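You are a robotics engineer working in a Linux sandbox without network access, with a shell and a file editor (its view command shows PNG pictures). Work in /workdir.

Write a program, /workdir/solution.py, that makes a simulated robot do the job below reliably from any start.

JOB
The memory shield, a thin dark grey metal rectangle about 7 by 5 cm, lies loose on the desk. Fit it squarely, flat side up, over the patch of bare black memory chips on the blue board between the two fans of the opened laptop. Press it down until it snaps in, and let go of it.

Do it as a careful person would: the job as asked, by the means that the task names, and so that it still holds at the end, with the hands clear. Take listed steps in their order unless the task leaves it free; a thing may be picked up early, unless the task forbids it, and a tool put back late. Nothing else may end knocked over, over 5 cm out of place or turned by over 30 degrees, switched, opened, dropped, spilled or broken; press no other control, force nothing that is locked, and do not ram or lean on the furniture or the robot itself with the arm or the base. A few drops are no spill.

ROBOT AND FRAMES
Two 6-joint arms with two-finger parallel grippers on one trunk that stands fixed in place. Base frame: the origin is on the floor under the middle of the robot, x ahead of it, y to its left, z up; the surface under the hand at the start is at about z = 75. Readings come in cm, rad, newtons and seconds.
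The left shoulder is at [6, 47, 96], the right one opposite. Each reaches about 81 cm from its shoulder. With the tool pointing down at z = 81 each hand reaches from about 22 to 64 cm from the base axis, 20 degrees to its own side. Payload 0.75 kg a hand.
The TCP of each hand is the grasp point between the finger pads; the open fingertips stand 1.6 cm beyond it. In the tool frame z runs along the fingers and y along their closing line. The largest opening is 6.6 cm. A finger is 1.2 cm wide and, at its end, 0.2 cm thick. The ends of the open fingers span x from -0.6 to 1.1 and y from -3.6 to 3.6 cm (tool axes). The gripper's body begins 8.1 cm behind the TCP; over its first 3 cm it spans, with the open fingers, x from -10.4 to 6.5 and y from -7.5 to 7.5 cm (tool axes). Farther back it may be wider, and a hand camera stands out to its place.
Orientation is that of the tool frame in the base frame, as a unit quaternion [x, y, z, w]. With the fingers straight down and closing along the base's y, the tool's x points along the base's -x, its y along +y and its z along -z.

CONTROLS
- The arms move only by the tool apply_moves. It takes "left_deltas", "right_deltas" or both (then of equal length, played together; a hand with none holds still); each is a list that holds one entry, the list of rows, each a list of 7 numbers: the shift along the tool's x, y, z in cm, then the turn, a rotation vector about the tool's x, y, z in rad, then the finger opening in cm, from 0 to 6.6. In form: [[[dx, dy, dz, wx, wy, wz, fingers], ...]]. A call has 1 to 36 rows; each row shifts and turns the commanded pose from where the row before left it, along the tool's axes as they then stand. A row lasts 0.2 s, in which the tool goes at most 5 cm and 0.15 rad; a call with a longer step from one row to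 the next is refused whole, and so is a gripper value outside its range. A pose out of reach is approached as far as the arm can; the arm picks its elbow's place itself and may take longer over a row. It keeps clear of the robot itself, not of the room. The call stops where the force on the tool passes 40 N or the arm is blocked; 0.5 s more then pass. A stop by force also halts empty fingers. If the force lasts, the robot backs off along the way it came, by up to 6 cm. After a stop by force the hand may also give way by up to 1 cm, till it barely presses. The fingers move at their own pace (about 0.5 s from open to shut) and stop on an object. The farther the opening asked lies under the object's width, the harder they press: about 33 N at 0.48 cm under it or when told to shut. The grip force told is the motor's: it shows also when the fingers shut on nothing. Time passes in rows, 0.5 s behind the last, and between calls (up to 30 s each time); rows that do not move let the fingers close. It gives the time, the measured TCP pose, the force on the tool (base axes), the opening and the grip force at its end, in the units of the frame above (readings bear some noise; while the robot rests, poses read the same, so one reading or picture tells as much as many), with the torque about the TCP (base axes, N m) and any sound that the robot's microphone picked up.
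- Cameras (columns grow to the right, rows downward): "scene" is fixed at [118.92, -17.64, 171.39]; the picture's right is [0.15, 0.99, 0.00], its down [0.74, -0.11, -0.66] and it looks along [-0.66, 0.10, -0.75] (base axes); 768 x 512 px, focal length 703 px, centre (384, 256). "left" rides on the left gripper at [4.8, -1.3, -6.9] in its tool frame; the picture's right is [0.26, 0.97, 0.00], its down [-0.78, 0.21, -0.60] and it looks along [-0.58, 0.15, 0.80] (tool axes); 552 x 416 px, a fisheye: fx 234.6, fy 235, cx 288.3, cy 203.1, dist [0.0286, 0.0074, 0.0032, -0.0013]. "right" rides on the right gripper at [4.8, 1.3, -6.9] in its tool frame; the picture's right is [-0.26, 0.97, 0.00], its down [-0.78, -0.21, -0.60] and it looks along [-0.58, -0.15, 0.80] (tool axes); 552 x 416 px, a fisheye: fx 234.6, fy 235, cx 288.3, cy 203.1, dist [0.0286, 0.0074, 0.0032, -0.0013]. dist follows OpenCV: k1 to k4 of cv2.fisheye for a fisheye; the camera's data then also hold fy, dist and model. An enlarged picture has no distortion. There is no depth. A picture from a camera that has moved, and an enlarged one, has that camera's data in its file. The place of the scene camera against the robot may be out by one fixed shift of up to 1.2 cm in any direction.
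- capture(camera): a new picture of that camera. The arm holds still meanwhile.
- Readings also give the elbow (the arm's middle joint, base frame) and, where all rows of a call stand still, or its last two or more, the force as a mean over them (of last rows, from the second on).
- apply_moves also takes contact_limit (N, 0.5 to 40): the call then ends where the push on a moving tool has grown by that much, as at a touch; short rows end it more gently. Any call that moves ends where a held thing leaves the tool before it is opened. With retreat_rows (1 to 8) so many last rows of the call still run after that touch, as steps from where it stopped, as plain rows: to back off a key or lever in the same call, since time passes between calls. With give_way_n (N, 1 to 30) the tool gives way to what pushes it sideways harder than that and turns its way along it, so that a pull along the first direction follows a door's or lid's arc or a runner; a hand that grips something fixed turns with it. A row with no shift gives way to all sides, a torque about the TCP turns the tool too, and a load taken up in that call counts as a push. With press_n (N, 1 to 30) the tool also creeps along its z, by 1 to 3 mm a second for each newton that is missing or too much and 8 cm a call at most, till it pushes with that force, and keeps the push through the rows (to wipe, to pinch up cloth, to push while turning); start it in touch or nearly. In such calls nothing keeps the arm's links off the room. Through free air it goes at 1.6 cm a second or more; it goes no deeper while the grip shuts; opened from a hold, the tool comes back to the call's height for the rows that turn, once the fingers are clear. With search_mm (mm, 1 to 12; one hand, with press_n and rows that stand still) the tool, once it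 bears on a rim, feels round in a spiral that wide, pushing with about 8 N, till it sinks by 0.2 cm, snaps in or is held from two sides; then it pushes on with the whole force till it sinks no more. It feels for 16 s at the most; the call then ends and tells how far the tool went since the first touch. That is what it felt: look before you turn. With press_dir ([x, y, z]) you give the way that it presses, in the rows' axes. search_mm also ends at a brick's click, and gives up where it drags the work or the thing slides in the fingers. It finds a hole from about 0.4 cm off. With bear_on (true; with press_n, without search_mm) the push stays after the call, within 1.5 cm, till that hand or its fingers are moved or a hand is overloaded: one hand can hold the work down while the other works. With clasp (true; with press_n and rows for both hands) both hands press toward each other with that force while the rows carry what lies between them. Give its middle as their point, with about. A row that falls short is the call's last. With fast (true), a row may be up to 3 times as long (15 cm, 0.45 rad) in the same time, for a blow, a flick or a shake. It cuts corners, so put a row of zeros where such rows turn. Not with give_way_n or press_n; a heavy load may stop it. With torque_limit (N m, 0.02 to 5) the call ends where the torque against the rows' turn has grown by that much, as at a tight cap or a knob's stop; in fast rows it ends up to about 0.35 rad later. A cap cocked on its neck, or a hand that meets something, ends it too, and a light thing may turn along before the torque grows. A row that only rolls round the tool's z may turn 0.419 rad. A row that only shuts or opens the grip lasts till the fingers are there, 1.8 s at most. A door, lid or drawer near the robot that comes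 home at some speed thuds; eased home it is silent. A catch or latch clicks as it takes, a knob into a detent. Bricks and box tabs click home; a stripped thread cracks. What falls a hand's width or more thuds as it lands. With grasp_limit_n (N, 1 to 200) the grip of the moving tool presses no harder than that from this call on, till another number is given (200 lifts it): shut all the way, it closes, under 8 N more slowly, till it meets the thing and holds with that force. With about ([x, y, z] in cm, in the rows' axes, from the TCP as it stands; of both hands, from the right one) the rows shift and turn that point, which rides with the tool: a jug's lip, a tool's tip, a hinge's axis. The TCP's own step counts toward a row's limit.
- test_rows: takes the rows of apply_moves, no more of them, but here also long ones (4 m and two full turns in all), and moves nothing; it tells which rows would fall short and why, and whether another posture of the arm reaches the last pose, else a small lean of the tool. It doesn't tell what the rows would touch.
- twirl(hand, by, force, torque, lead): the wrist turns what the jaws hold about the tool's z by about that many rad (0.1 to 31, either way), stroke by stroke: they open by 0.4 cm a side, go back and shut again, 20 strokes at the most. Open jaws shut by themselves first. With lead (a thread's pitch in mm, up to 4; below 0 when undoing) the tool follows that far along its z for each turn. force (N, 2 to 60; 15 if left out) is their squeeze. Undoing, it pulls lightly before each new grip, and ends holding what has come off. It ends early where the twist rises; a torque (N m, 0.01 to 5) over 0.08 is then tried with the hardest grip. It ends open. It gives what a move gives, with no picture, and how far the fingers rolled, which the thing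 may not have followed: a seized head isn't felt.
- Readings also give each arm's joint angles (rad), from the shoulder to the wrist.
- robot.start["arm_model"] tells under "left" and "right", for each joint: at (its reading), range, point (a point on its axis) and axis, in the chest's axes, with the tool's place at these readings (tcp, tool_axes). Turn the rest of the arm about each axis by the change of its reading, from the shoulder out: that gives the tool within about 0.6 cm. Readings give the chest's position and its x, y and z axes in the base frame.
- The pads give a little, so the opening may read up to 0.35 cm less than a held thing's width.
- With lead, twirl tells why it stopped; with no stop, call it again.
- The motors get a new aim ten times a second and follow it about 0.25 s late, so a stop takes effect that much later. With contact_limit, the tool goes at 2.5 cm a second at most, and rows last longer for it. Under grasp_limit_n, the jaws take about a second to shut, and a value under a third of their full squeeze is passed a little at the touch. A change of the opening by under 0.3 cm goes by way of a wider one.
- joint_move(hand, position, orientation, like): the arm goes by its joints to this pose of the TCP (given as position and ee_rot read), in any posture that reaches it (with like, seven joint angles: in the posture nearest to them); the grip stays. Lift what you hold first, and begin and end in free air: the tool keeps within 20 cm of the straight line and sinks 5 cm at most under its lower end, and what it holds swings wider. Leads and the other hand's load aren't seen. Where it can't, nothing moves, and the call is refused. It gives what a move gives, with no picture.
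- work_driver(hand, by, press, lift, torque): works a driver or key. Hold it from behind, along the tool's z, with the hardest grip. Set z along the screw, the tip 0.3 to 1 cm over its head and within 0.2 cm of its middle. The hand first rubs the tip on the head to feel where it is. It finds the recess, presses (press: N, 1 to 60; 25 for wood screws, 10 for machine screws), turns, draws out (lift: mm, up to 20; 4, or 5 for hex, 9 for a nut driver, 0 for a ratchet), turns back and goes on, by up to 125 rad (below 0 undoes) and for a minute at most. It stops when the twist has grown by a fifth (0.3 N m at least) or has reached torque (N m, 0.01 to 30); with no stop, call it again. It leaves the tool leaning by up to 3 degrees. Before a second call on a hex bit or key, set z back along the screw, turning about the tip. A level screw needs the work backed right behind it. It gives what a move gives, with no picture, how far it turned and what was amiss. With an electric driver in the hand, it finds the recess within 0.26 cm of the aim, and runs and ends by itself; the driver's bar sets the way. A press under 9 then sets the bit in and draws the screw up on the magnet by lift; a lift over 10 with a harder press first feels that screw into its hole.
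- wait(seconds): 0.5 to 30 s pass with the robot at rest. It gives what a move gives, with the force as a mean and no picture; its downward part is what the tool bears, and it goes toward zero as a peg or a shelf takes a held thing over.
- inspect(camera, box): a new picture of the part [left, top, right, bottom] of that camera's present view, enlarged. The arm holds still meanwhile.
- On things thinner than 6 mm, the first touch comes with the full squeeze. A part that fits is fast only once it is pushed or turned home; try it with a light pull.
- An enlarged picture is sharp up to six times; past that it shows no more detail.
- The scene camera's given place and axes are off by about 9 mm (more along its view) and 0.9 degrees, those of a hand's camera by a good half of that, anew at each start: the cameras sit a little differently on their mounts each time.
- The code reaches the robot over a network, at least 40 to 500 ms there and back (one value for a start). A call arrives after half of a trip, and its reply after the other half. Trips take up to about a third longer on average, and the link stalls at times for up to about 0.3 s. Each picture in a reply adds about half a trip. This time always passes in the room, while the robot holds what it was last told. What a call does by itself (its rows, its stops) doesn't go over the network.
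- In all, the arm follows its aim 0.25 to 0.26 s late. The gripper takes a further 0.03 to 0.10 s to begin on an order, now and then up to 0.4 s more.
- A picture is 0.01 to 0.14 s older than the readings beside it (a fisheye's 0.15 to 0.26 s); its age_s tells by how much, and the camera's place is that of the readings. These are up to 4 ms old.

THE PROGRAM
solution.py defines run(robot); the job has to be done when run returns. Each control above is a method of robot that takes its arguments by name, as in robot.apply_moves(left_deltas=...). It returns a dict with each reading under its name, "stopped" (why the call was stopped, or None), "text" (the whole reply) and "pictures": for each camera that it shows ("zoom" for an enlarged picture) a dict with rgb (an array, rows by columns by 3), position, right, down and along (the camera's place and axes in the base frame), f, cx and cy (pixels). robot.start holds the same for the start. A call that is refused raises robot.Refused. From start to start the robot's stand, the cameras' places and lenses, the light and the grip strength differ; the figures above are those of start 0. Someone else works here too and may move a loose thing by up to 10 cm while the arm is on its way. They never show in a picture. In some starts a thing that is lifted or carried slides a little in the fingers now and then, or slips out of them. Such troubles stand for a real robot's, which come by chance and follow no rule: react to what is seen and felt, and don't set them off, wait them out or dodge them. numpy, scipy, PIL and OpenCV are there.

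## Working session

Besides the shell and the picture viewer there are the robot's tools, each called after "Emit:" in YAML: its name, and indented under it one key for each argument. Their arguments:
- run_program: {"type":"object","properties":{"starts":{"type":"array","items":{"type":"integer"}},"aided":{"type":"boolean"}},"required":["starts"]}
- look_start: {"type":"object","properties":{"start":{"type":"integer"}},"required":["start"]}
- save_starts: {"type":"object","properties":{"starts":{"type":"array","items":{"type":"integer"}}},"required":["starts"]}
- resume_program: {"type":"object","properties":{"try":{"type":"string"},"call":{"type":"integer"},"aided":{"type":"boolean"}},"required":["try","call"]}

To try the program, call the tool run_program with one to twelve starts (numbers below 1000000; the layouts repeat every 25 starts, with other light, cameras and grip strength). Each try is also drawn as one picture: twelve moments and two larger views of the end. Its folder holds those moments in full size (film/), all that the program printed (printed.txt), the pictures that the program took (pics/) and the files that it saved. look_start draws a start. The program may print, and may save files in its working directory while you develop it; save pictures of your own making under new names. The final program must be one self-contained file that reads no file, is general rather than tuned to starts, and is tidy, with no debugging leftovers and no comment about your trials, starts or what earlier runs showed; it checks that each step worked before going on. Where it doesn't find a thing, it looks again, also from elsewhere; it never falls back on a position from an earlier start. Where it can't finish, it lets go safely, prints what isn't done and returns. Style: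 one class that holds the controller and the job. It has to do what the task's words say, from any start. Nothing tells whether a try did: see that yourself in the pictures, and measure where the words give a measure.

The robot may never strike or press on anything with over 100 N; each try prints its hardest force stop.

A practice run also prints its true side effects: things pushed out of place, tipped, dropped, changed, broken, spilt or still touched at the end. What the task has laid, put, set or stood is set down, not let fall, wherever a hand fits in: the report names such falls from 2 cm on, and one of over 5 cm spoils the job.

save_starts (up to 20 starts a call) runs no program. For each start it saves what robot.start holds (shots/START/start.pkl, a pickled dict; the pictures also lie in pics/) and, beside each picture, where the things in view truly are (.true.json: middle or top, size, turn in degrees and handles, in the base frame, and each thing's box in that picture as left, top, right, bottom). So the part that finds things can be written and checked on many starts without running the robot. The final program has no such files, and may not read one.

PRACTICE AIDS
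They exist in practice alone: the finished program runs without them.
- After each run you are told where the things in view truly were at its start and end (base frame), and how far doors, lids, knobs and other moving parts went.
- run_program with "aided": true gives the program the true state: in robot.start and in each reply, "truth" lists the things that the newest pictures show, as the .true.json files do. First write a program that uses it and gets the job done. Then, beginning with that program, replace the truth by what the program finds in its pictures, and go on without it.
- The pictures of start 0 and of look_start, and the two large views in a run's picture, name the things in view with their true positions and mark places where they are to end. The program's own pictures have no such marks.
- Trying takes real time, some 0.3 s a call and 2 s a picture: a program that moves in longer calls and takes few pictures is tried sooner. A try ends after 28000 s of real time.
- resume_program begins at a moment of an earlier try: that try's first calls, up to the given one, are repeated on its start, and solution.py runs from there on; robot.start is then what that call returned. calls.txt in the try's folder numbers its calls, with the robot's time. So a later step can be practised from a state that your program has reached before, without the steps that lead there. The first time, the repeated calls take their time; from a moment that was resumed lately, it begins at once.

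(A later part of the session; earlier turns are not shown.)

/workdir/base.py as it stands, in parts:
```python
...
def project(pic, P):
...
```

View /workdir/v/a.png

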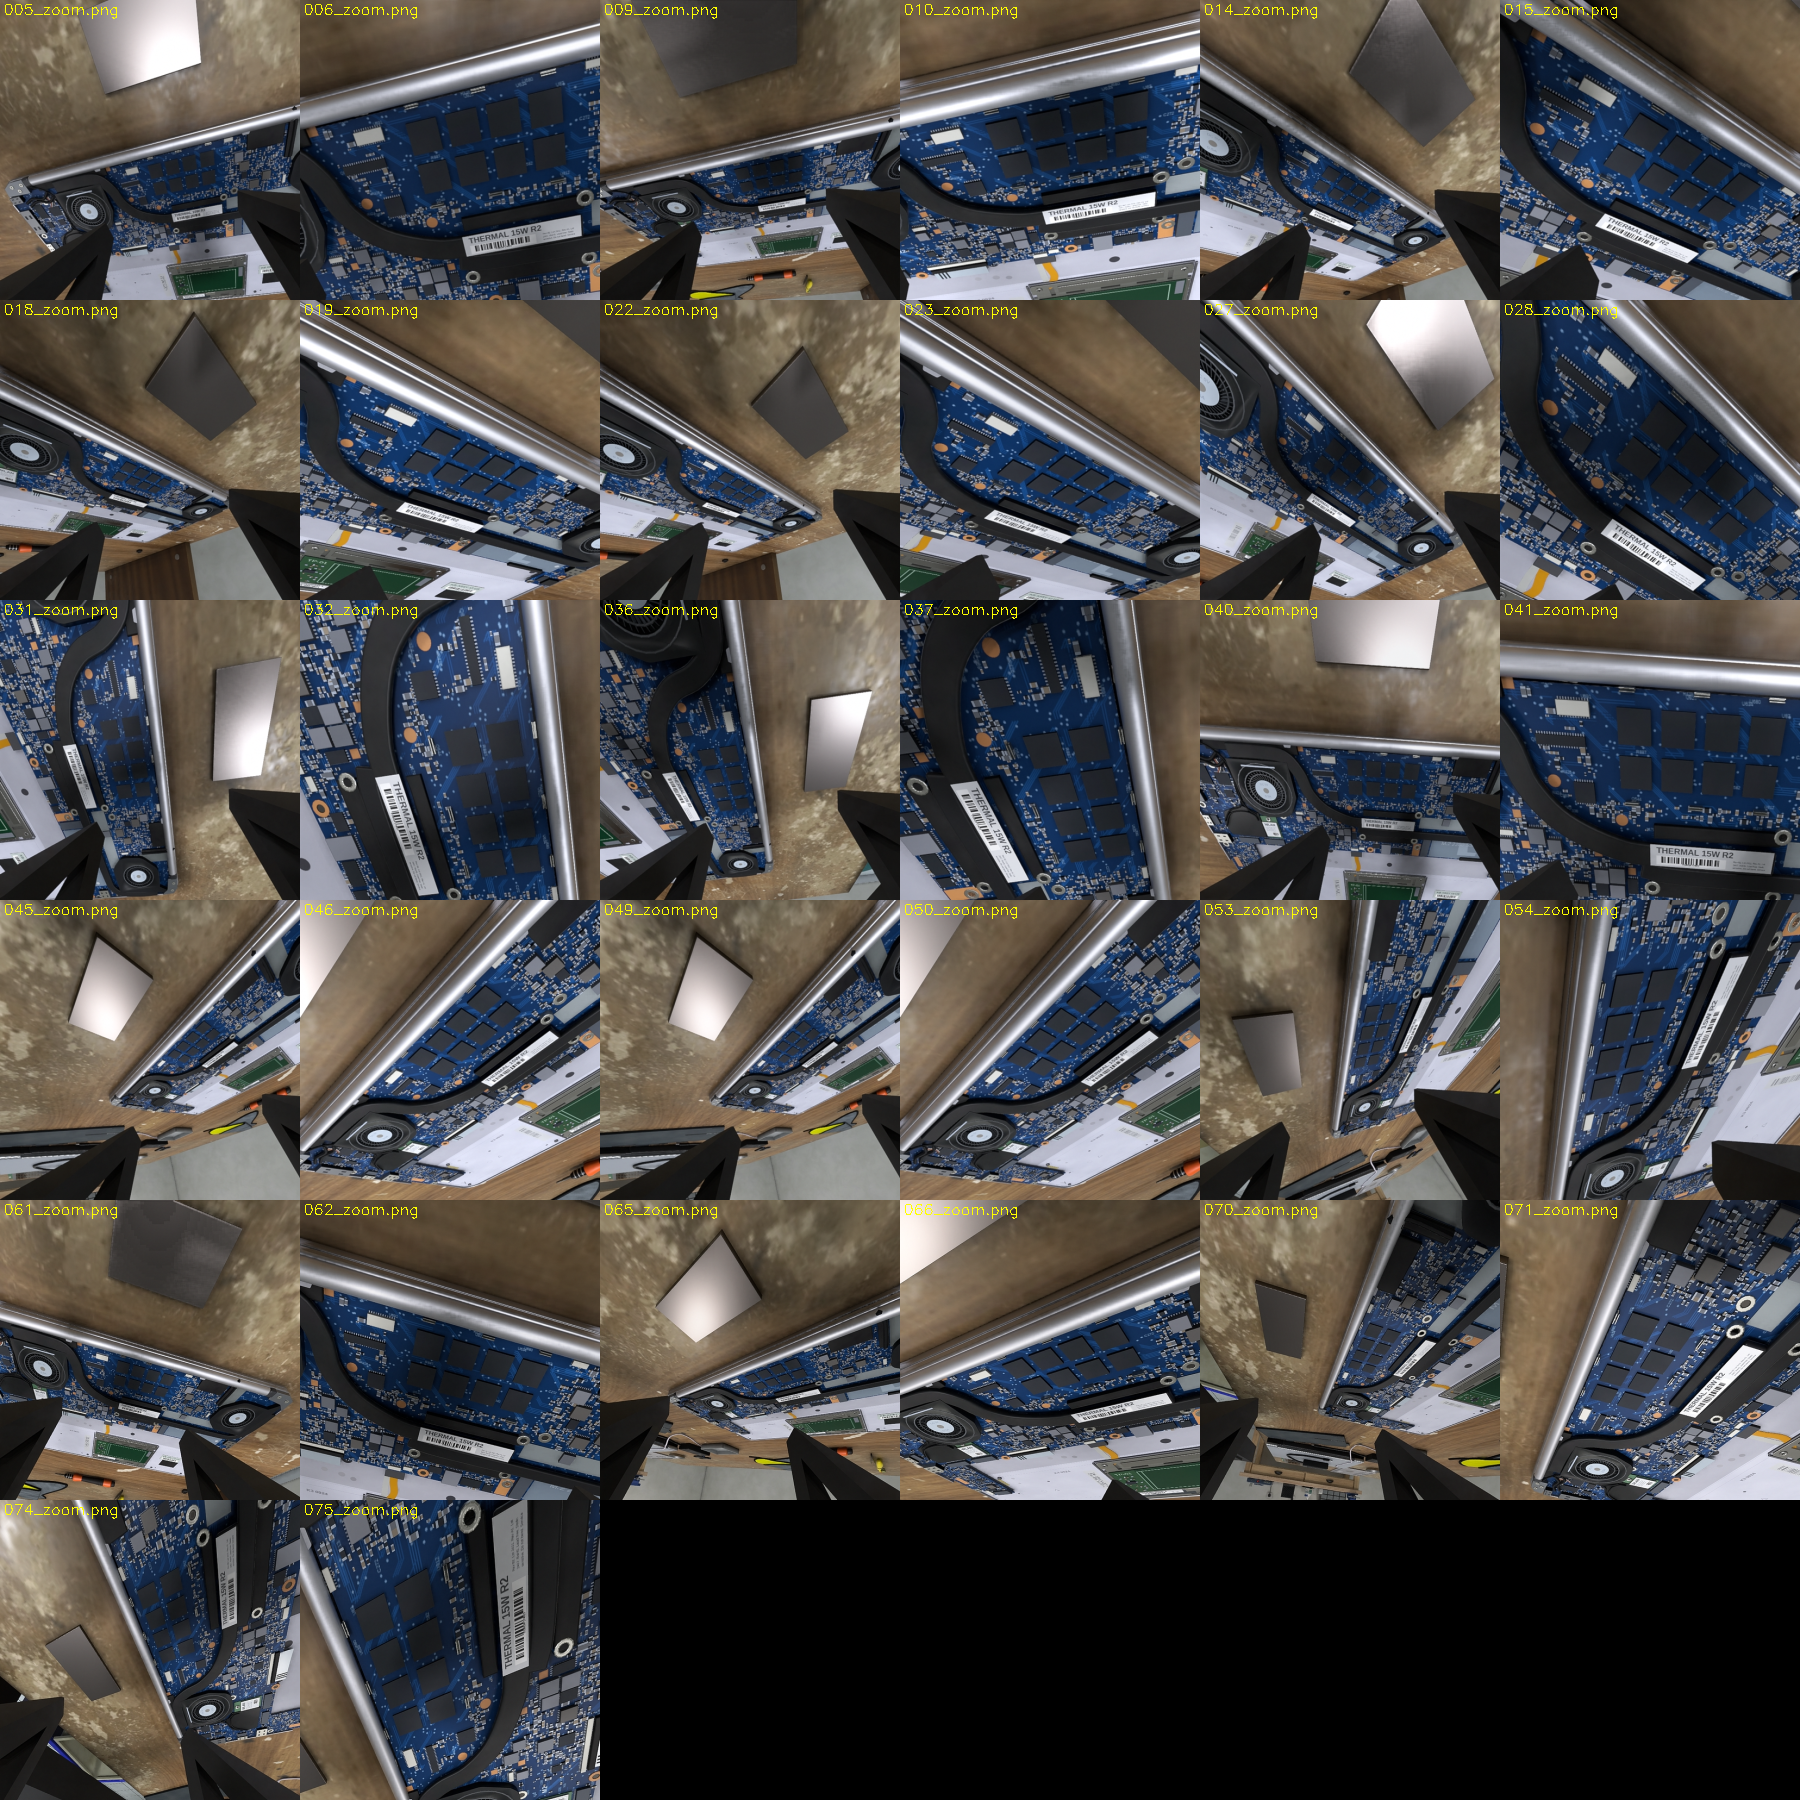

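```bash
cd /workdir; cat > sfm.py <<'E'
import pickle, numpy as np, cv2, itertools
from scipy.spatial.transform import Rotation as Rot
from scipy.optimize import least_squares
from scipy.sparse import lil_matrix
from base import project
views=[]; poses=[]
for run,shift in (('005_start2',(0,0,0)),('006_start1',(5,0,0))):
    L=pickle.load(open(f'runs/{run}/log.pkl','rb'))
    for i,(t,r) in enumerate(L):
        if t=='cap':
            p=list(r['pictures'].values())[0]
            poses.append(dict(C=p['position']+shift,R=np.stack([p['right'],p['down'],p['along']]),run=run,i=i))
        if t=='zoom':
            p=dict(r['pictures']['zoom']); p['position']=p['position']+shift
            views.append(dict(p=p,k=len(poses)-1,name=f'{run}:{i}'))
for P in poses:
    P['R']=Rot.from_matrix(P['R']).as_matrix()
S=60.; X0,Y0=30.,-14.
gx,gy=np.meshgrid(np.arange(int(22*S))/S+X0,np.arange(int(28*S))/S+Y0,indexing='ij')
G=np.stack([gx.ravel(),gy.ravel(),np.full(gx.size,76.1)],1)
sift=cv2.SIFT_create(5000,contrastThreshold=0.015)
for v in views:
    uv=project(v['p'],G).astype(np.float32).reshape(*gx.shape,2)
    g=cv2.cvtColor(v['p']['rgb'],cv2.COLOR_RGB2GRAY)
    o=cv2.remap(g,uv[...,0],uv[...,1],cv2.INTER_CUBIC)
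    m=((uv>4)&(uv<547)).all(2).astype(np.uint8)
    o=cv2.createCLAHE(2,(8,8)).apply(o)
    kp,de=sift.detectAndCompute(o,m)
    xy=np.array([k.pt for k in kp])-0.25
    v['xy']=np.stack([xy[:,1]/S+X0,xy[:,0]/S+Y0],1); v['de']=de
    v['uv']=project(v['p'],np.c_[v['xy'],np.full(len(xy),76.1)])
bf=cv2.BFMatcher()
par={}
def find(a):
    while par.setdefault(a,a)!=a:
        par[a]=par[par[a]]; a=par[a]
    return a
def norm(v,uv): p=v['p']; return (uv-[p['cx'],p['cy']])/p['f']
for a,b in itertools.combinations(range(len(views)),2):
    A,B=views[a],views[b]
    ms=[m for m,n in bf.knnMatch(A['de'],B['de'],k=2) if m.distance<0.7*n.distance and np.linalg.norm(A['xy'][m.queryIdx]-B['xy'][m.trainIdx])<5]
    if len(ms)<15: continue
    qa=np.array([m.queryIdx for m in ms]); qb=np.array([m.trainIdx for m in ms])
    H,inl=cv2.findHomography(A['xy'][qa],B['xy'][qb],cv2.RANSAC,0.35)
    if H is None or inl.sum()<15: continue
    for i,j in zip(qa[inl.ravel()>0],qb[inl.ravel()>0]): par[find((a,i))]=find((b,j))
tr={}
for k in list(par): tr.setdefault(find(k),[]).append(k)
tracks=[t for t in tr.values() if len({a for a,_ in t})==len(t) and len({views[a]['k'] for a,_ in t})>=3]
print(len(tracks))
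obs=np.array([(ti,a,views[a]['k'],*norm(views[a],views[a]['uv'][i]),views[a]['p']['f']) for ti,t in enumerate(tracks) for a,i in t])
X=np.array([np.r_[np.mean([views[a]['xy'][i] for a,i in t],0),76.1] for t in tracks])
pickle.dump((views,poses,obs,X),open('sfm0.pkl','wb'))
E
time python3 sfm.py
cat > ba.py <<'E'
import pickle, numpy as np
from scipy.spatial.transform import Rotation as Rot
import scipy.sparse as sp
from scipy.sparse.linalg import spsolve
views,poses,obs,X=pickle.load(open('sfm0.pkl','rb'))
ti=obs[:,0].astype(int); k=obs[:,2].astype(int); m=obs[:,3:5]; f=obs[:,5]
R=np.array([p['R'] for p in poses]); C=np.array([p['C'] for p in poses]); C0=C.copy(); R0=R.copy(); X0=X.copy()
n=len(poses)
for it in range(40):
    sc=max(0.5,30*0.7**it)
    c=np.einsum('nij,nj->ni',R[k],X[ti]-C[k])
    r=(c[:,:2]/c[:,2:]-m)*f[:,None]
    e=np.linalg.norm(r,axis=1); w=1/np.sqrt(1+(e/sc)**2)
    if it>20: w*=e<3
    Jc=np.zeros((len(c),2,3)); Jc[:,0,0]=Jc[:,1,1]=1/c[:,2]; Jc[:,:,2]=-c[:,:2]/c[:,2:]**2; Jc*=(f*w)[:,None,None]
    JX=Jc@R[k]
    sk=np.zeros((len(c),3,3)); sk[:,0,1]=c[:,2]; sk[:,0,2]=-c[:,1]; sk[:,1,0]=-c[:,2]; sk[:,1,2]=c[:,0]; sk[:,2,0]=c[:,1]; sk[:,2,1]=-c[:,0]
    Jw=Jc@sk
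    J=np.concatenate([Jw,-JX,JX],2)
    cols=np.concatenate([k[:,None]*6+np.arange(6),n*6+ti[:,None]*3+np.arange(3)],1)
    rows=np.arange(2*len(c)).reshape(-1,2)
    Js=sp.csr_matrix((J.ravel(),(np.repeat(rows.ravel(),9),np.repeat(cols[:,None],2,1).ravel())),shape=(2*len(c),n*6+X.size))
    pw=np.r_[np.tile([10,10,10,.5,.5,.5],n),np.full(X.size,0.01)]**2
    pr=np.r_[np.c_[Rot.from_matrix(R@R0.transpose(0,2,1)).as_rotvec(),C-C0].ravel(),(X-X0).ravel()]
    d=spsolve((Js.T@Js+sp.diags(pw+1e-3)).tocsc(),-(Js.T@(r*w[:,None]).ravel()+pw*pr))
    dp=d[:n*6].reshape(n,6); R=Rot.from_rotvec(dp[:,:3]).as_matrix()@R; C=C+dp[:,3:]; X=X+d[n*6:].reshape(-1,3)
    if it%5==4: print(it,np.median(e),(e<1.5).mean())
good=np.bincount(ti,e<1.0,len(X))>=4
for j in range(n): print(j,poses[j]['run'],poses[j]['i'],((k==j)&(e<1.5)).sum(),np.median(e[k==j]).round(2) if (k==j).any() else None,(C[j]-C0[j]).round(2),np.degrees(Rot.from_matrix(R[j].T@R0[j]).as_rotvec()).round(1))
pickle.dump((views,poses,R,C,X,good,obs,e),open('sfm1.pkl','wb'))
E
time python3 ba.py
```

```text
Still running in the background as job /tmp/bash_jobs.1000/487e06dd00ea (pid 1434).
```

```bash
cat /tmp/bash_jobs.1000/487e06dd00ea/std*; top -bn1 | head -12
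```

```text
top - 19:01:53 up 26 min,  0 users,  load average: 2.00, 1.71, 0.93
Tasks: 74 total, 2 running, 72 sleep, 0 d-sleep, 0 stopped, 0 zombie
%Cpu(s): 97.7 us,  2.3 sy,  0.0 ni,  0.0 id,  0.0 wa,  0.0 hi,  0.0 si,  0.0 st 
MiB Mem :   3987.3 total,   3195.7 free,    826.8 used,    177.5 buff/cache     
MiB Swap:      0.0 total,      0.0 free,      0.0 used.   3160.4 avail Mem 

  PID USER      PR  NI    VIRT    RES    SHR S  %CPU  %MEM     TIME+ COMMAND
 1437 agent     20   0 1020900 570576  56732 R 187.9  14.0  13:48.25 python3.13
  441 root      20   0   24276  18540   5536 S   4.8   0.5   0:16.65 python3.13
    1 root      10 -10   67356  12936   9992 S   0.0   0.3   0:07.42 process_a+
    2 root      20   0       0      0      0 S   0.0   0.0   0:00.00 kthreadd
    3 root      20   0       0      0      0 S   0.0   0.0   0:00.00 pool_work+
```

```bash
cat /tmp/bash_jobs.1000/487e06dd00ea/std*
```

```text
real	11m50.532s
user	17m17.188s
sys	0m26.021s

real	5m18.759s
user	5m3.809s
sys	0m14.840s
10407
4 0.22407735654391062 0.9780382173060603
9 0.2178562605102526 0.9801597752611712
14 0.19861247408570637 0.9766628624937816
19 0.19705783501198432 0.9759020279167764
24 0.19663164416834072 0.9758873964826033
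29 0.19662544151348615 0.97587276504843
34 0.19661413192594285 0.9757996078775641
39 0.19661000584990362 0.9757557135750446
0 005_start2 2 3250 0.22 [-0.06  0.03 -0.24] [ 0.1 -0.8  1.2]
1 005_start2 7 2465 0.2 [-0.17  0.05 -0.27] [ 0.2 -0.7  1.4]
2 005_start2 12 2851 0.26 [-0.13  0.32 -0.18] [ 0.1 -0.5  1.6]
3 005_start2 17 2460 0.19 [-0.1   0.37 -0.15] [ 0.2 -0.6  1.3]
4 005_start2 22 2141 0.2 [-0.37  0.24 -0.27] [ 0.2 -0.4  2.1]
5 005_start2 28 2219 0.22 [-0.37  0.09 -0.1 ] [ 0.1 -0.9  1.5]
6 005_start2 33 1144 0.21 [-0.57  0.12 -0.21] [ 0.2 -0.6  2. ]
7 005_start2 40 1158 0.14 [-0.26  0.52  0.01] [ 0.5 -0.5  2.1]
8 005_start2 43 982 0.14 [-0.27  0.54  0.02] [ 0.5 -0.6  2.1]
9 005_start2 46 726 0.13 [-0.32  0.56  0.  ] [ 0.5 -0.6  2.2]
10 006_start1 2 4015 0.17 [ 0.28 -0.47 -0.28] [-1.2  0.2 -0.4]
11 006_start1 6 2804 0.22 [ 0.35 -0.11  0.17] [-0.7 -0.3 -0.1]
12 006_start1 10 3265 0.22 [ 0.24  0.1  -0.12] [-1.2  0.4  0.7]
13 006_start1 14 2428 0.42 [ 0.15  0.35 -0.05] [-0.9 -0.1  0.5]
14 006_start1 18 2478 0.35 [-0.15  0.31 -0.2 ] [-1.1  0.5  1.3]
15 006_start1 22 3889 0.18 [ 0.39 -0.   -0.14] [-1.4  0.3  0.3]
16 006_start1 26 3996 0.18 [ 0.4   0.17 -0.05] [-1.7  0.1 -0.4]
17 006_start1 30 3418 0.18 [ 0.1   0.19 -0.33] [-1.5  0.6  0.8]
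18 006_start1 34 3578 0.2 [ 0.34 -0.35 -0.27] [-1.3  0.3 -0.5]
19 006_start1 38 3157 0.15 [ 0.18 -0.19  0.88] [ 0.  -0.8 -1.9]
20 006_start1 42 3143 0.15 [ 0.19 -0.19  0.88] [ 0.  -0.8 -1.9]
21 006_start1 46 3023 0.16 [-0.04 -0.26  0.5 ] [-0.4 -0.8 -1.6]
22 006_start1 52 2482 0.22 [-0.72 -0.21  0.42] [ 0.9  0.4 -2.5]
23 006_start1 56 2188 0.18 [-0.31  0.07  0.57] [ 0.7  0.7 -3. ]
24 006_start1 60 1426 0.15 [ 0.38 -0.09  0.33] [ 1.3  0.4 -2.5]
25 006_start1 64 2003 0.19 [ 0.33 -0.57  0.12] [ 1.   0.3 -2.2]
```

```bash
cd /workdir; cat > frame.py <<'E'
import pickle, numpy as np, cv2
from scipy.spatial.transform import Rotation as Rot
views,poses,R,C,X,good,obs,e=pickle.load(open('sfm1.pkl','rb'))
P=X[good]
# desk plane + board plane
def fit(Q,thr=0.02):
    rng=np.random.default_rng(0); best=None
    for _ in range(3000):
        s=Q[rng.choice(len(Q),3,replace=False)]
        try: a=np.linalg.solve(np.c_[s[:,:2],np.ones(3)],s[:,2])
        except: continue
        i=abs(np.c_[Q[:,:2],np.ones(len(Q))]@a-Q[:,2])<thr
        if best is None or i.sum()>best.sum(): best=i
    a=np.linalg.lstsq(np.c_[Q[best,:2],np.ones(best.sum())],Q[best,2],rcond=None)[0]
    return a,best.sum()
a,n=fit(P[(P[:,0]<39.5)]); print('desk',a,n)
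b,n=fit(P[(P[:,0]>41.8)&(P[:,0]<45.0)&(abs(P[:,1]+2)<3.5)],0.01); print('board',b,n)
nrm=np.array([-a[0],-a[1],1]); nrm/=np.linalg.norm(nrm)
Q=Rot.align_vectors([[0,0,1]],[nrm])[0].as_matrix()
o=np.array([43.,-2,a@[43,-2,1]])
X2=(X-o)@Q.T+[43,-2,75]; C2=(C-o)@Q.T+[43,-2,75]; R2=R@Q.T
P=X2[good]
s=P[(P[:,0]>41.8)&(P[:,0]<48)&(abs(P[:,1]+2)<8)]
h,ed=np.histogram(s[:,2],np.arange(75.8,76.9,0.02)); print(list(zip(ed.round(2).tolist(),h.tolist())))
cams=[]
for v in views:
    p=dict(v['p']); k=v['k']; p['position']=C2[k]; p['right'],p['down'],p['along']=R2[k]; p['name']=v['name']; cams.append(p)
pickle.dump((cams,X2[good]),open('cams.pkl','wb'))
E
python3 frame.py
cat > ortho.py <<'E'
import pickle, numpy as np, cv2
from base import project
def ortho(cams,x0,x1,y0,y1,z,S,minres=0,stack=False):
    gx,gy=np.meshgrid(np.arange(int((x1-x0)*S))/S+x0,np.arange(int((y1-y0)*S))/S+y0,indexing='ij')
    G=np.stack([gx.ravel(),gy.ravel(),np.full(gx.size,z)],1); out=[]
    for p in cams:
        d=(np.array([(x0+x1)/2,(y0+y1)/2,z])-p['position'])
        if p['f']/(d@p['along'])*abs(d[2])/np.linalg.norm(d)<minres: continue
        uv=project(p,G).astype(np.float32).reshape(*gx.shape,2)
        o=cv2.remap(p['rgb'],uv[...,0],uv[...,1],cv2.INTER_CUBIC).astype(np.float16)
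        o[~((uv>1)&(uv<550)).all(2)]=np.nan
        if np.isfinite(o).any(): out.append(o)
    if stack: return out
    return np.nan_to_num(np.nanmedian(np.array(out,np.float32),0)).astype(np.uint8)
def grid(o,x0,y0,S,step=1):
    o=o[...,::-1].copy()
    for x in np.arange(np.ceil(x0/step)*step,x0+o.shape[0]/S,step):
        r=int(round((x-x0)*S)); cv2.line(o,(0,r),(12,r),(0,255,255),1); cv2.putText(o,f'{x:g}',(14,r+4),0,.4,(0,255,255),1)
    for y in np.arange(np.ceil(y0/step)*step,y0+o.shape[1]/S,step):
        r=int(round((y-y0)*S)); cv2.line(o,(r,0),(r,12),(0,255,255),1); cv2.putText(o,f'{y:g}',(r-8,24),0,.4,(0,255,255),1)
    return o
E
python3 - <<'E'
import pickle,cv2
from ortho import *
cams,X=pickle.load(open('cams.pkl','rb'))
o=ortho(cams,39.5,48.5,-9,5,76.1,100,30)
cv2.imwrite('v/a.png',grid(o,39.5,-9,100))
E
```

```text
desk [-2.70080574e-02  2.08087579e-02  7.59926180e+01] 568
board [-2.68482203e-02  2.08716652e-02  7.71467742e+01] 344
[(75.8, 0), (75.82, 0), (75.84, 0), (75.86, 1), (75.88, 1), (75.9, 1), (75.92, 0), (75.94, 0), (75.96, 0), (75.98, 0), (76.0, 1), (76.02, 2), (76.04, 1), (76.06, 1), (76.08, 1), (76.1, 11), (76.12, 34), (76.14, 564), (76.16, 575), (76.18, 451), (76.2, 667), (76.22, 706), (76.24, 319), (76.26, 213), (76.28, 50), (76.3, 32), (76.32, 16), (76.34, 18), (76.36, 18), (76.38, 18), (76.4, 7), (76.42, 6), (76.44, 1), (76.46, 3), (76.48, 1), (76.5, 2), (76.52, 2), (76.54, 1), (76.56, 1), (76.58, 2), (76.6, 17), (76.62, 348), (76.64, 35), (76.66, 3), (76.68, 0), (76.7, 0), (76.72, 0), (76.74, 0), (76.76, 0), (76.78, 0), (76.8, 0), (76.82, 0), (76.84, 0), (76.86, 0), (76.88, 0)]
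```

View /workdir/v/a.png

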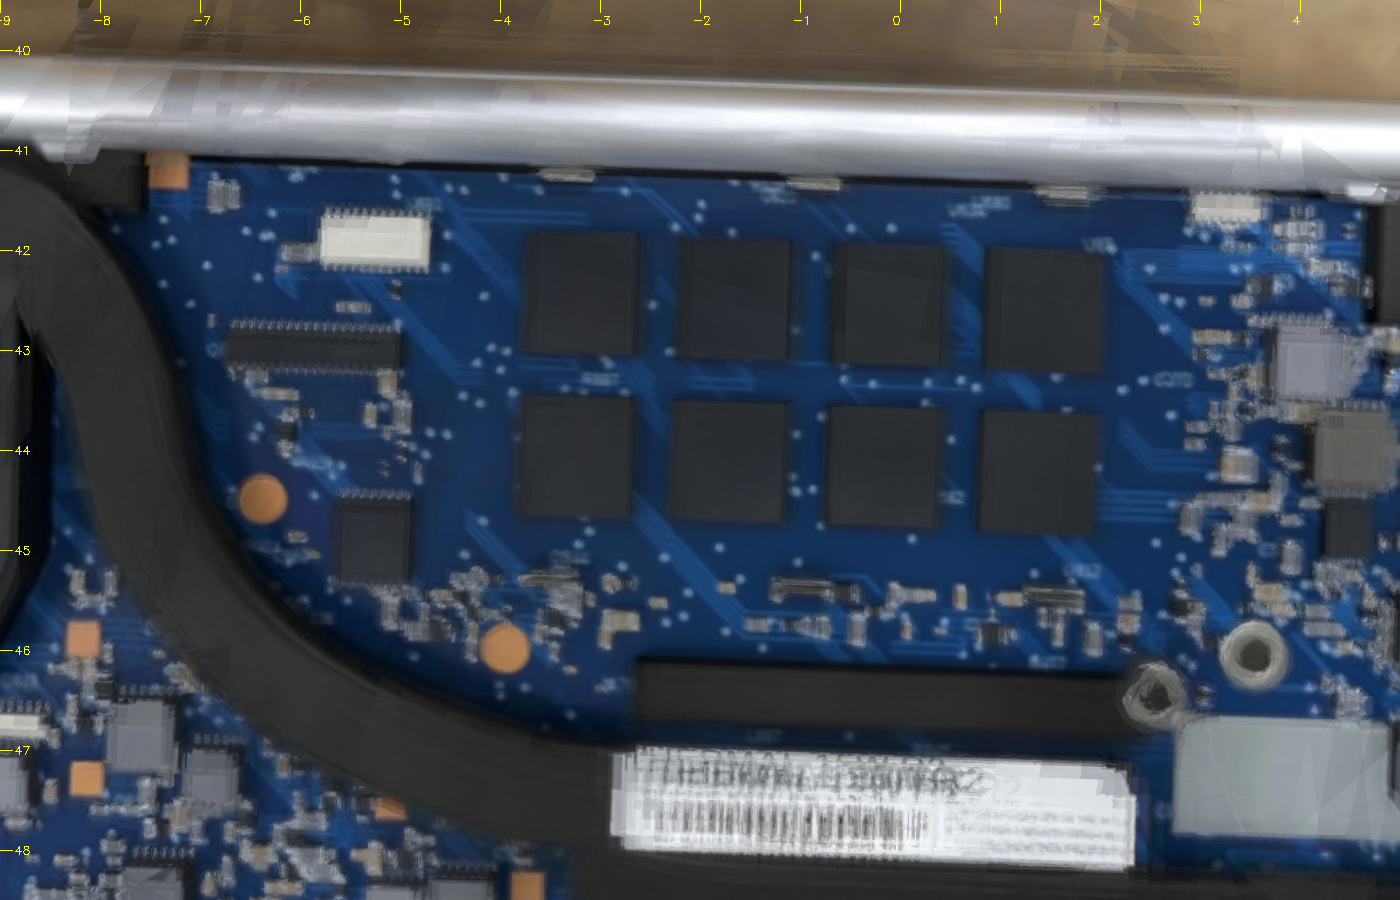

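```bash
cd /workdir; cat > frame2.py <<'E'
import pickle,cv2,numpy as np
from ortho import *
from scipy.spatial.transform import Rotation as Rot
cams,X=pickle.load(open('cams.pkl','rb'))
S=100
o=ortho(cams,40.5,46.5,-5,3,76.25,S,30).astype(float)
b=cv2.GaussianBlur(o[...,2]-o[...,0],(0,0),1.5)
m=cv2.morphologyEx((b<28).astype(np.uint8),cv2.MORPH_OPEN,np.ones((25,25)))
n,l,st,ce=cv2.connectedComponentsWithStats(m)
cs=[]
for i in range(1,n):
    if 11000<st[i,4]<17000:
        r=cv2.minAreaRect(np.argwhere(l==i).astype(np.float32)); cs.append(ce[i][::-1]/S+[40.5,-5]); print(cs[-1],r[1:],st[i,4])
cs=np.array(cs); c=cs.mean(0); u=np.linalg.svd(cs-c)[2][0]; u*=np.sign(u[1]); ang=np.arctan2(u[0],u[1]); print(c,np.degrees(ang))
Q=Rot.from_euler('z',ang).as_matrix(); o3=np.r_[c,76.15]
print(((np.c_[cs,np.zeros(8)]-o3)@Q.T)[:,:2].round(3))
for p in cams:
    p['position']=Q@(p['position']-o3)
    for k in ('right','down','along'): p[k]=Q@p[k]
X=(X-o3)@Q.T
pickle.dump((cams,X),open('cams2.pkl','wb'))
o=ortho(cams,-13,10,-15,16,0.3,45,10)
cv2.imwrite('v/a.png',grid(o,-13,-15,45))
E
python3 frame2.py 2>/dev/null
```

```text
bash:  1779 Killed                     python3 frame2.py 2> /dev/null
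```

View /workdir/v/a.png

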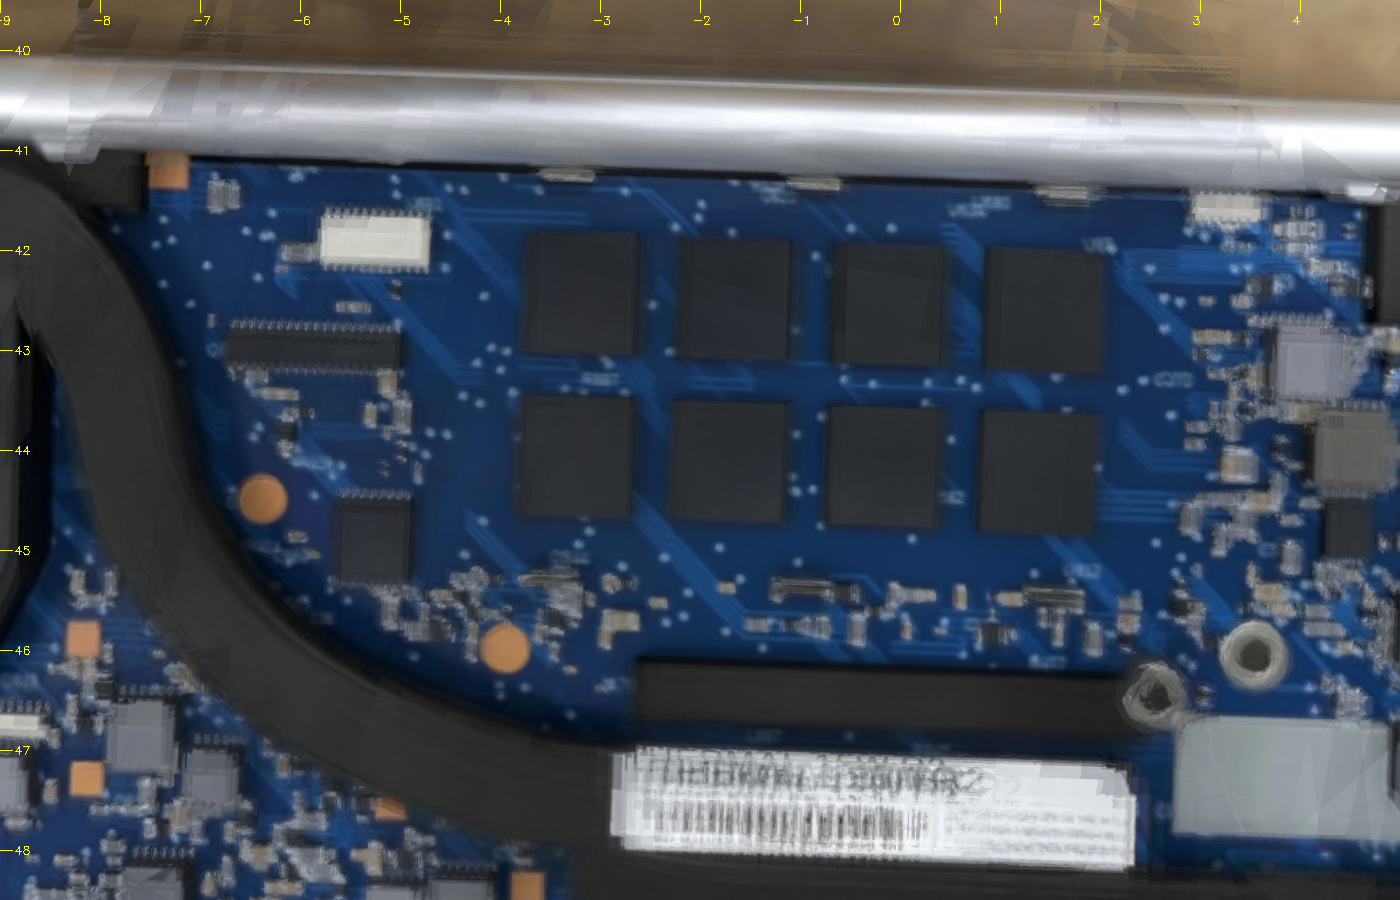

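```bash
cd /workdir; sed -i 's/o=ortho(cams,-13,10,-15,16,0.3,45,10)/o=ortho(cams,-12,7,-13,15,0.25,25,10)/; s/grid(o,-13,-15,45)/grid(cv2.resize(o,None,fx=2,fy=2),-12,-13,50)/' frame2.py; python3 -W ignore frame2.py
```

```text
[42.42817014 -3.16751147] ((118.73274230957031, 121.07958984375), 88.33971405029297) 14165
[42.47906292 -1.65480555] ((117.78335571289062, 120.73726654052734), 88.2901840209961) 14065
[42.53256208 -0.15115973] ((117.03834533691406, 121.25302124023438), 88.45184326171875) 14055
[42.58199269  1.37009824] ((117.15521240234375, 120.1833267211914), 88.31531524658203) 13946
[44.02920319 -3.22451318] ((119.82617950439453, 121.6830825805664), 89.09062194824219) 14307
[44.0770913  -1.71040623] ((117.7944107055664, 121.70171356201172), 88.26429748535156) 14130
[44.12663714 -0.20326507] ((117.52346801757812, 121.4361572265625), 88.36341857910156) 14113
[44.17679187  1.30195464] ((117.71380615234375, 120.62430572509766), 88.31531524658203) 13977
[43.30393892 -0.92995104] 1.8589654113658334
[[-0.803 -2.265]
 [-0.801 -0.751]
 [-0.796  0.753]
 [-0.796  2.275]
 [ 0.799 -2.27 ]
 [ 0.798 -0.755]
 [ 0.799  0.753]
 [ 0.8    2.259]]
```

View /workdir/v/a.png

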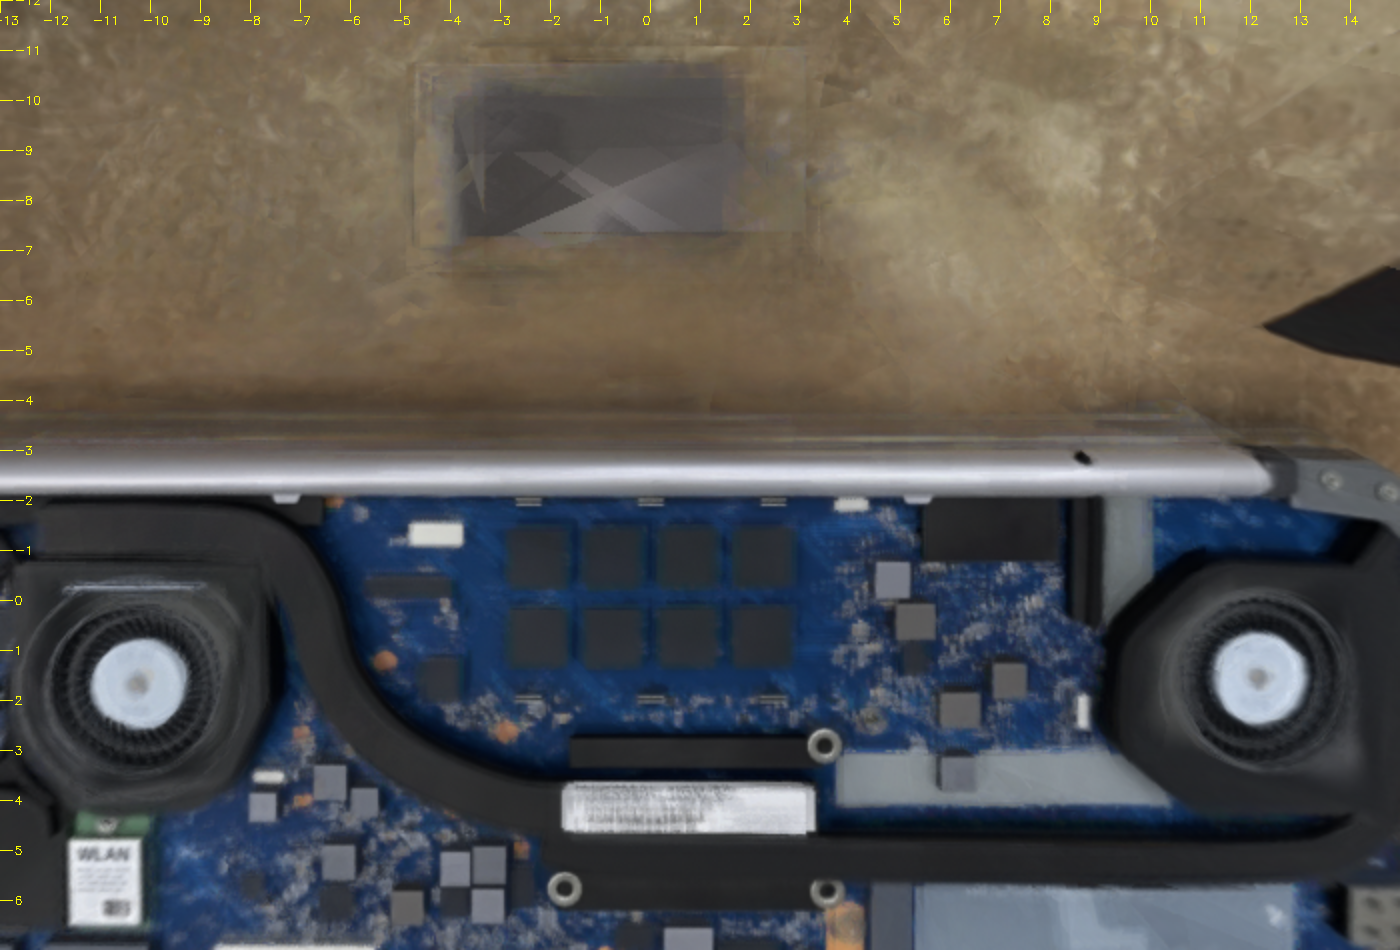

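```bash
cd /workdir; cat > mvfit.py <<'E'
import pickle,cv2,numpy as np
from base import project
from scipy.ndimage import map_coordinates
from scipy.optimize import least_squares
def rect(cx,cy,z,a,b,n=12,yaw=0):
    t=np.linspace(-.85,.85,n); o=np.ones(n)
    P=np.r_[np.c_[o*a,t*b],np.c_[-o*a,t*b],np.c_[t*a,o*b],np.c_[t*a,-o*b]]/2
    N=np.repeat([[1,0],[-1,0],[0,1],[0,-1]],n,0)
    Q=np.array([[np.cos(yaw),-np.sin(yaw)],[np.sin(yaw),np.cos(yaw)]])
    return np.c_[P@Q.T+[cx,cy],np.full(4*n,z)],np.c_[N@Q.T,np.zeros(4*n)]
def circ(cx,cy,z,r,n=32):
    t=np.arange(n)*2*np.pi/n; N=np.c_[np.cos(t),np.sin(t),0*t]
    return N*r+[cx,cy,z],N
def mvfit(cams,model,x,widths=(.25,.12,.06),chan=None,sign=0,faronly=False,drop=None):
    x=np.array(x,float)
    for w in widths:
        P,N=model(x); T=np.cross(N,[0,0,1]); obs=[]
        for p in cams:
            if ((P-p['position'])@p['along']).min()<2: continue
            g=p['rgb'].astype(np.float32); g=g.mean(2) if chan is None else g@np.float32(chan)
            s=np.linspace(-w,w,41)
            uv=project(p,(P[:,None]+N[:,None]*s[:,None]).reshape(-1,3)).reshape(len(P),-1,2)
            ok=((uv>2)&(uv<549)).all((1,2))
            if faronly: ok&=((P-p['position'])*N).sum(1)>0
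            if not ok.any(): continue
            d=uv[:,-1]-uv[:,0]; d/=np.linalg.norm(d,axis=1,keepdims=True)
            g=cv2.GaussianBlur(g,(0,0),.7)
            f=lambda q: map_coordinates(g,[q[...,1],q[...,0]],order=1)
            gr=f(uv+d[:,None]*.7)-f(uv-d[:,None]*.7); gr=abs(gr) if sign==0 else gr*sign
            j=gr.argmax(1); ok&=(gr.max(1)>4)&(j>0)&(j<40)
            t=project(p,P+T*.01)-project(p,P); n=np.c_[-t[:,1],t[:,0]]/np.linalg.norm(t,axis=1,keepdims=True)
            obs.append((p,ok,uv[np.arange(len(P)),j][ok],n[ok]))
        def res(x):
            P,_=model(x); return np.concatenate([((project(p,P[ok])-m)*n).sum(1) for p,ok,m,n in obs if ok.any()])
        r=least_squares(res,x,loss='cauchy',f_scale=.5); x=r.x
    print(x.round(3),len(r.fun),np.median(abs(r.fun)).round(2)); return x
if __name__=='__main__':
    cams,X=pickle.load(open('cams2.pkl','rb'))
    print('hubs'); a=mvfit(cams,lambda x:circ(*x),[1.66,-10.25,.3,.92],sign=-1); b=mvfit(cams,lambda x:circ(*x),[1.57,12.17,.3,.92],sign=-1); print(np.linalg.norm(a[:2]-b[:2]))
    print('shield'); mvfit(cams,lambda x:rect(*x[:5],yaw=x[5]),[-8.9,-1.1,-.75,4.05,7.4,0],(.5,.3,.12,.06),faronly=True)
    print('label'); mvfit(cams,lambda x:rect(*x[:5],yaw=x[5]),[4.15,.78,.47,1.0,5,0],sign=-1)
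    print('white'); mvfit(cams,lambda x:rect(*x[:5]),[-1.32,-4.28,.15,.5,1.1],sign=-1,faronly=True)
    print('dots'); mvfit(cams,lambda x:circ(*x),[1.2,-5.3,0,.24],chan=[1,0,-1],sign=-1); mvfit(cams,lambda x:circ(*x),[2.63,-2.9,0,.24],chan=[1,0,-1],sign=-1)
    def chips(x):
        L=[rect(x[0]+i*x[5]/2,x[1]+j*x[6],x[2],x[3],x[4],5) for i in (-1,1) for j in (-1.5,-.5,.5,1.5)]
        return np.concatenate([l[0] for l in L]),np.concatenate([l[1] for l in L])
    print('chips'); mvfit(cams,chips,[0,0,.1,1.2,1.15,1.6,1.51],(.1,.05),chan=[-1,0,1],sign=1,faronly=True)
E
python3 mvfit.py
```

```text
hubs
[ 1.47  -9.976  0.45   0.894] 582 0.14
[ 1.388 11.856  0.456  0.904] 276 0.14
21.83170499917055
shield
[-8.824e+00 -1.039e+00 -7.350e-01  3.975e+00  7.179e+00 -1.000e-03] 533 0.19
label
[ 3.975e+00  7.390e-01  4.840e-01  9.920e-01  4.973e+00 -2.000e-03] 2002 0.16
white
[-1.286 -4.325  0.156  0.475  1.103] 1036 0.16
dots
[ 1.332 -5.387  0.016  0.245] 1218 0.16
[ 2.747 -2.915  0.026  0.243] 1399 0.17
chips
[5.000e-03 1.000e-03 1.110e-01 1.205e+00 1.160e+00 1.605e+00 1.515e+00] 4177 0.18
```

```bash
cd /workdir; python3 -W ignore - <<'E'
import pickle,cv2,numpy as np
from ortho import *
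cams,X=pickle.load(open('cams2.pkl','rb'))
s=21.5/21.832
for p in cams: p['position']=(p['position']-[0.005,0,0])*s
X=(X-[.005,0,0])*s
pickle.dump((cams,X),open('cams3.pkl','wb'))
rows=[]
for x in (-1.96,1.96):
  for z in (0.1,0.15,0.2,0.25):
    rows.append(grid(ortho(cams,x-.3,x+.3,-3,3,z,250,60),x-.3,-3,250,0.25))
cv2.imwrite('v/a.png',np.vstack(rows))
E
```

```text
(no output)
```

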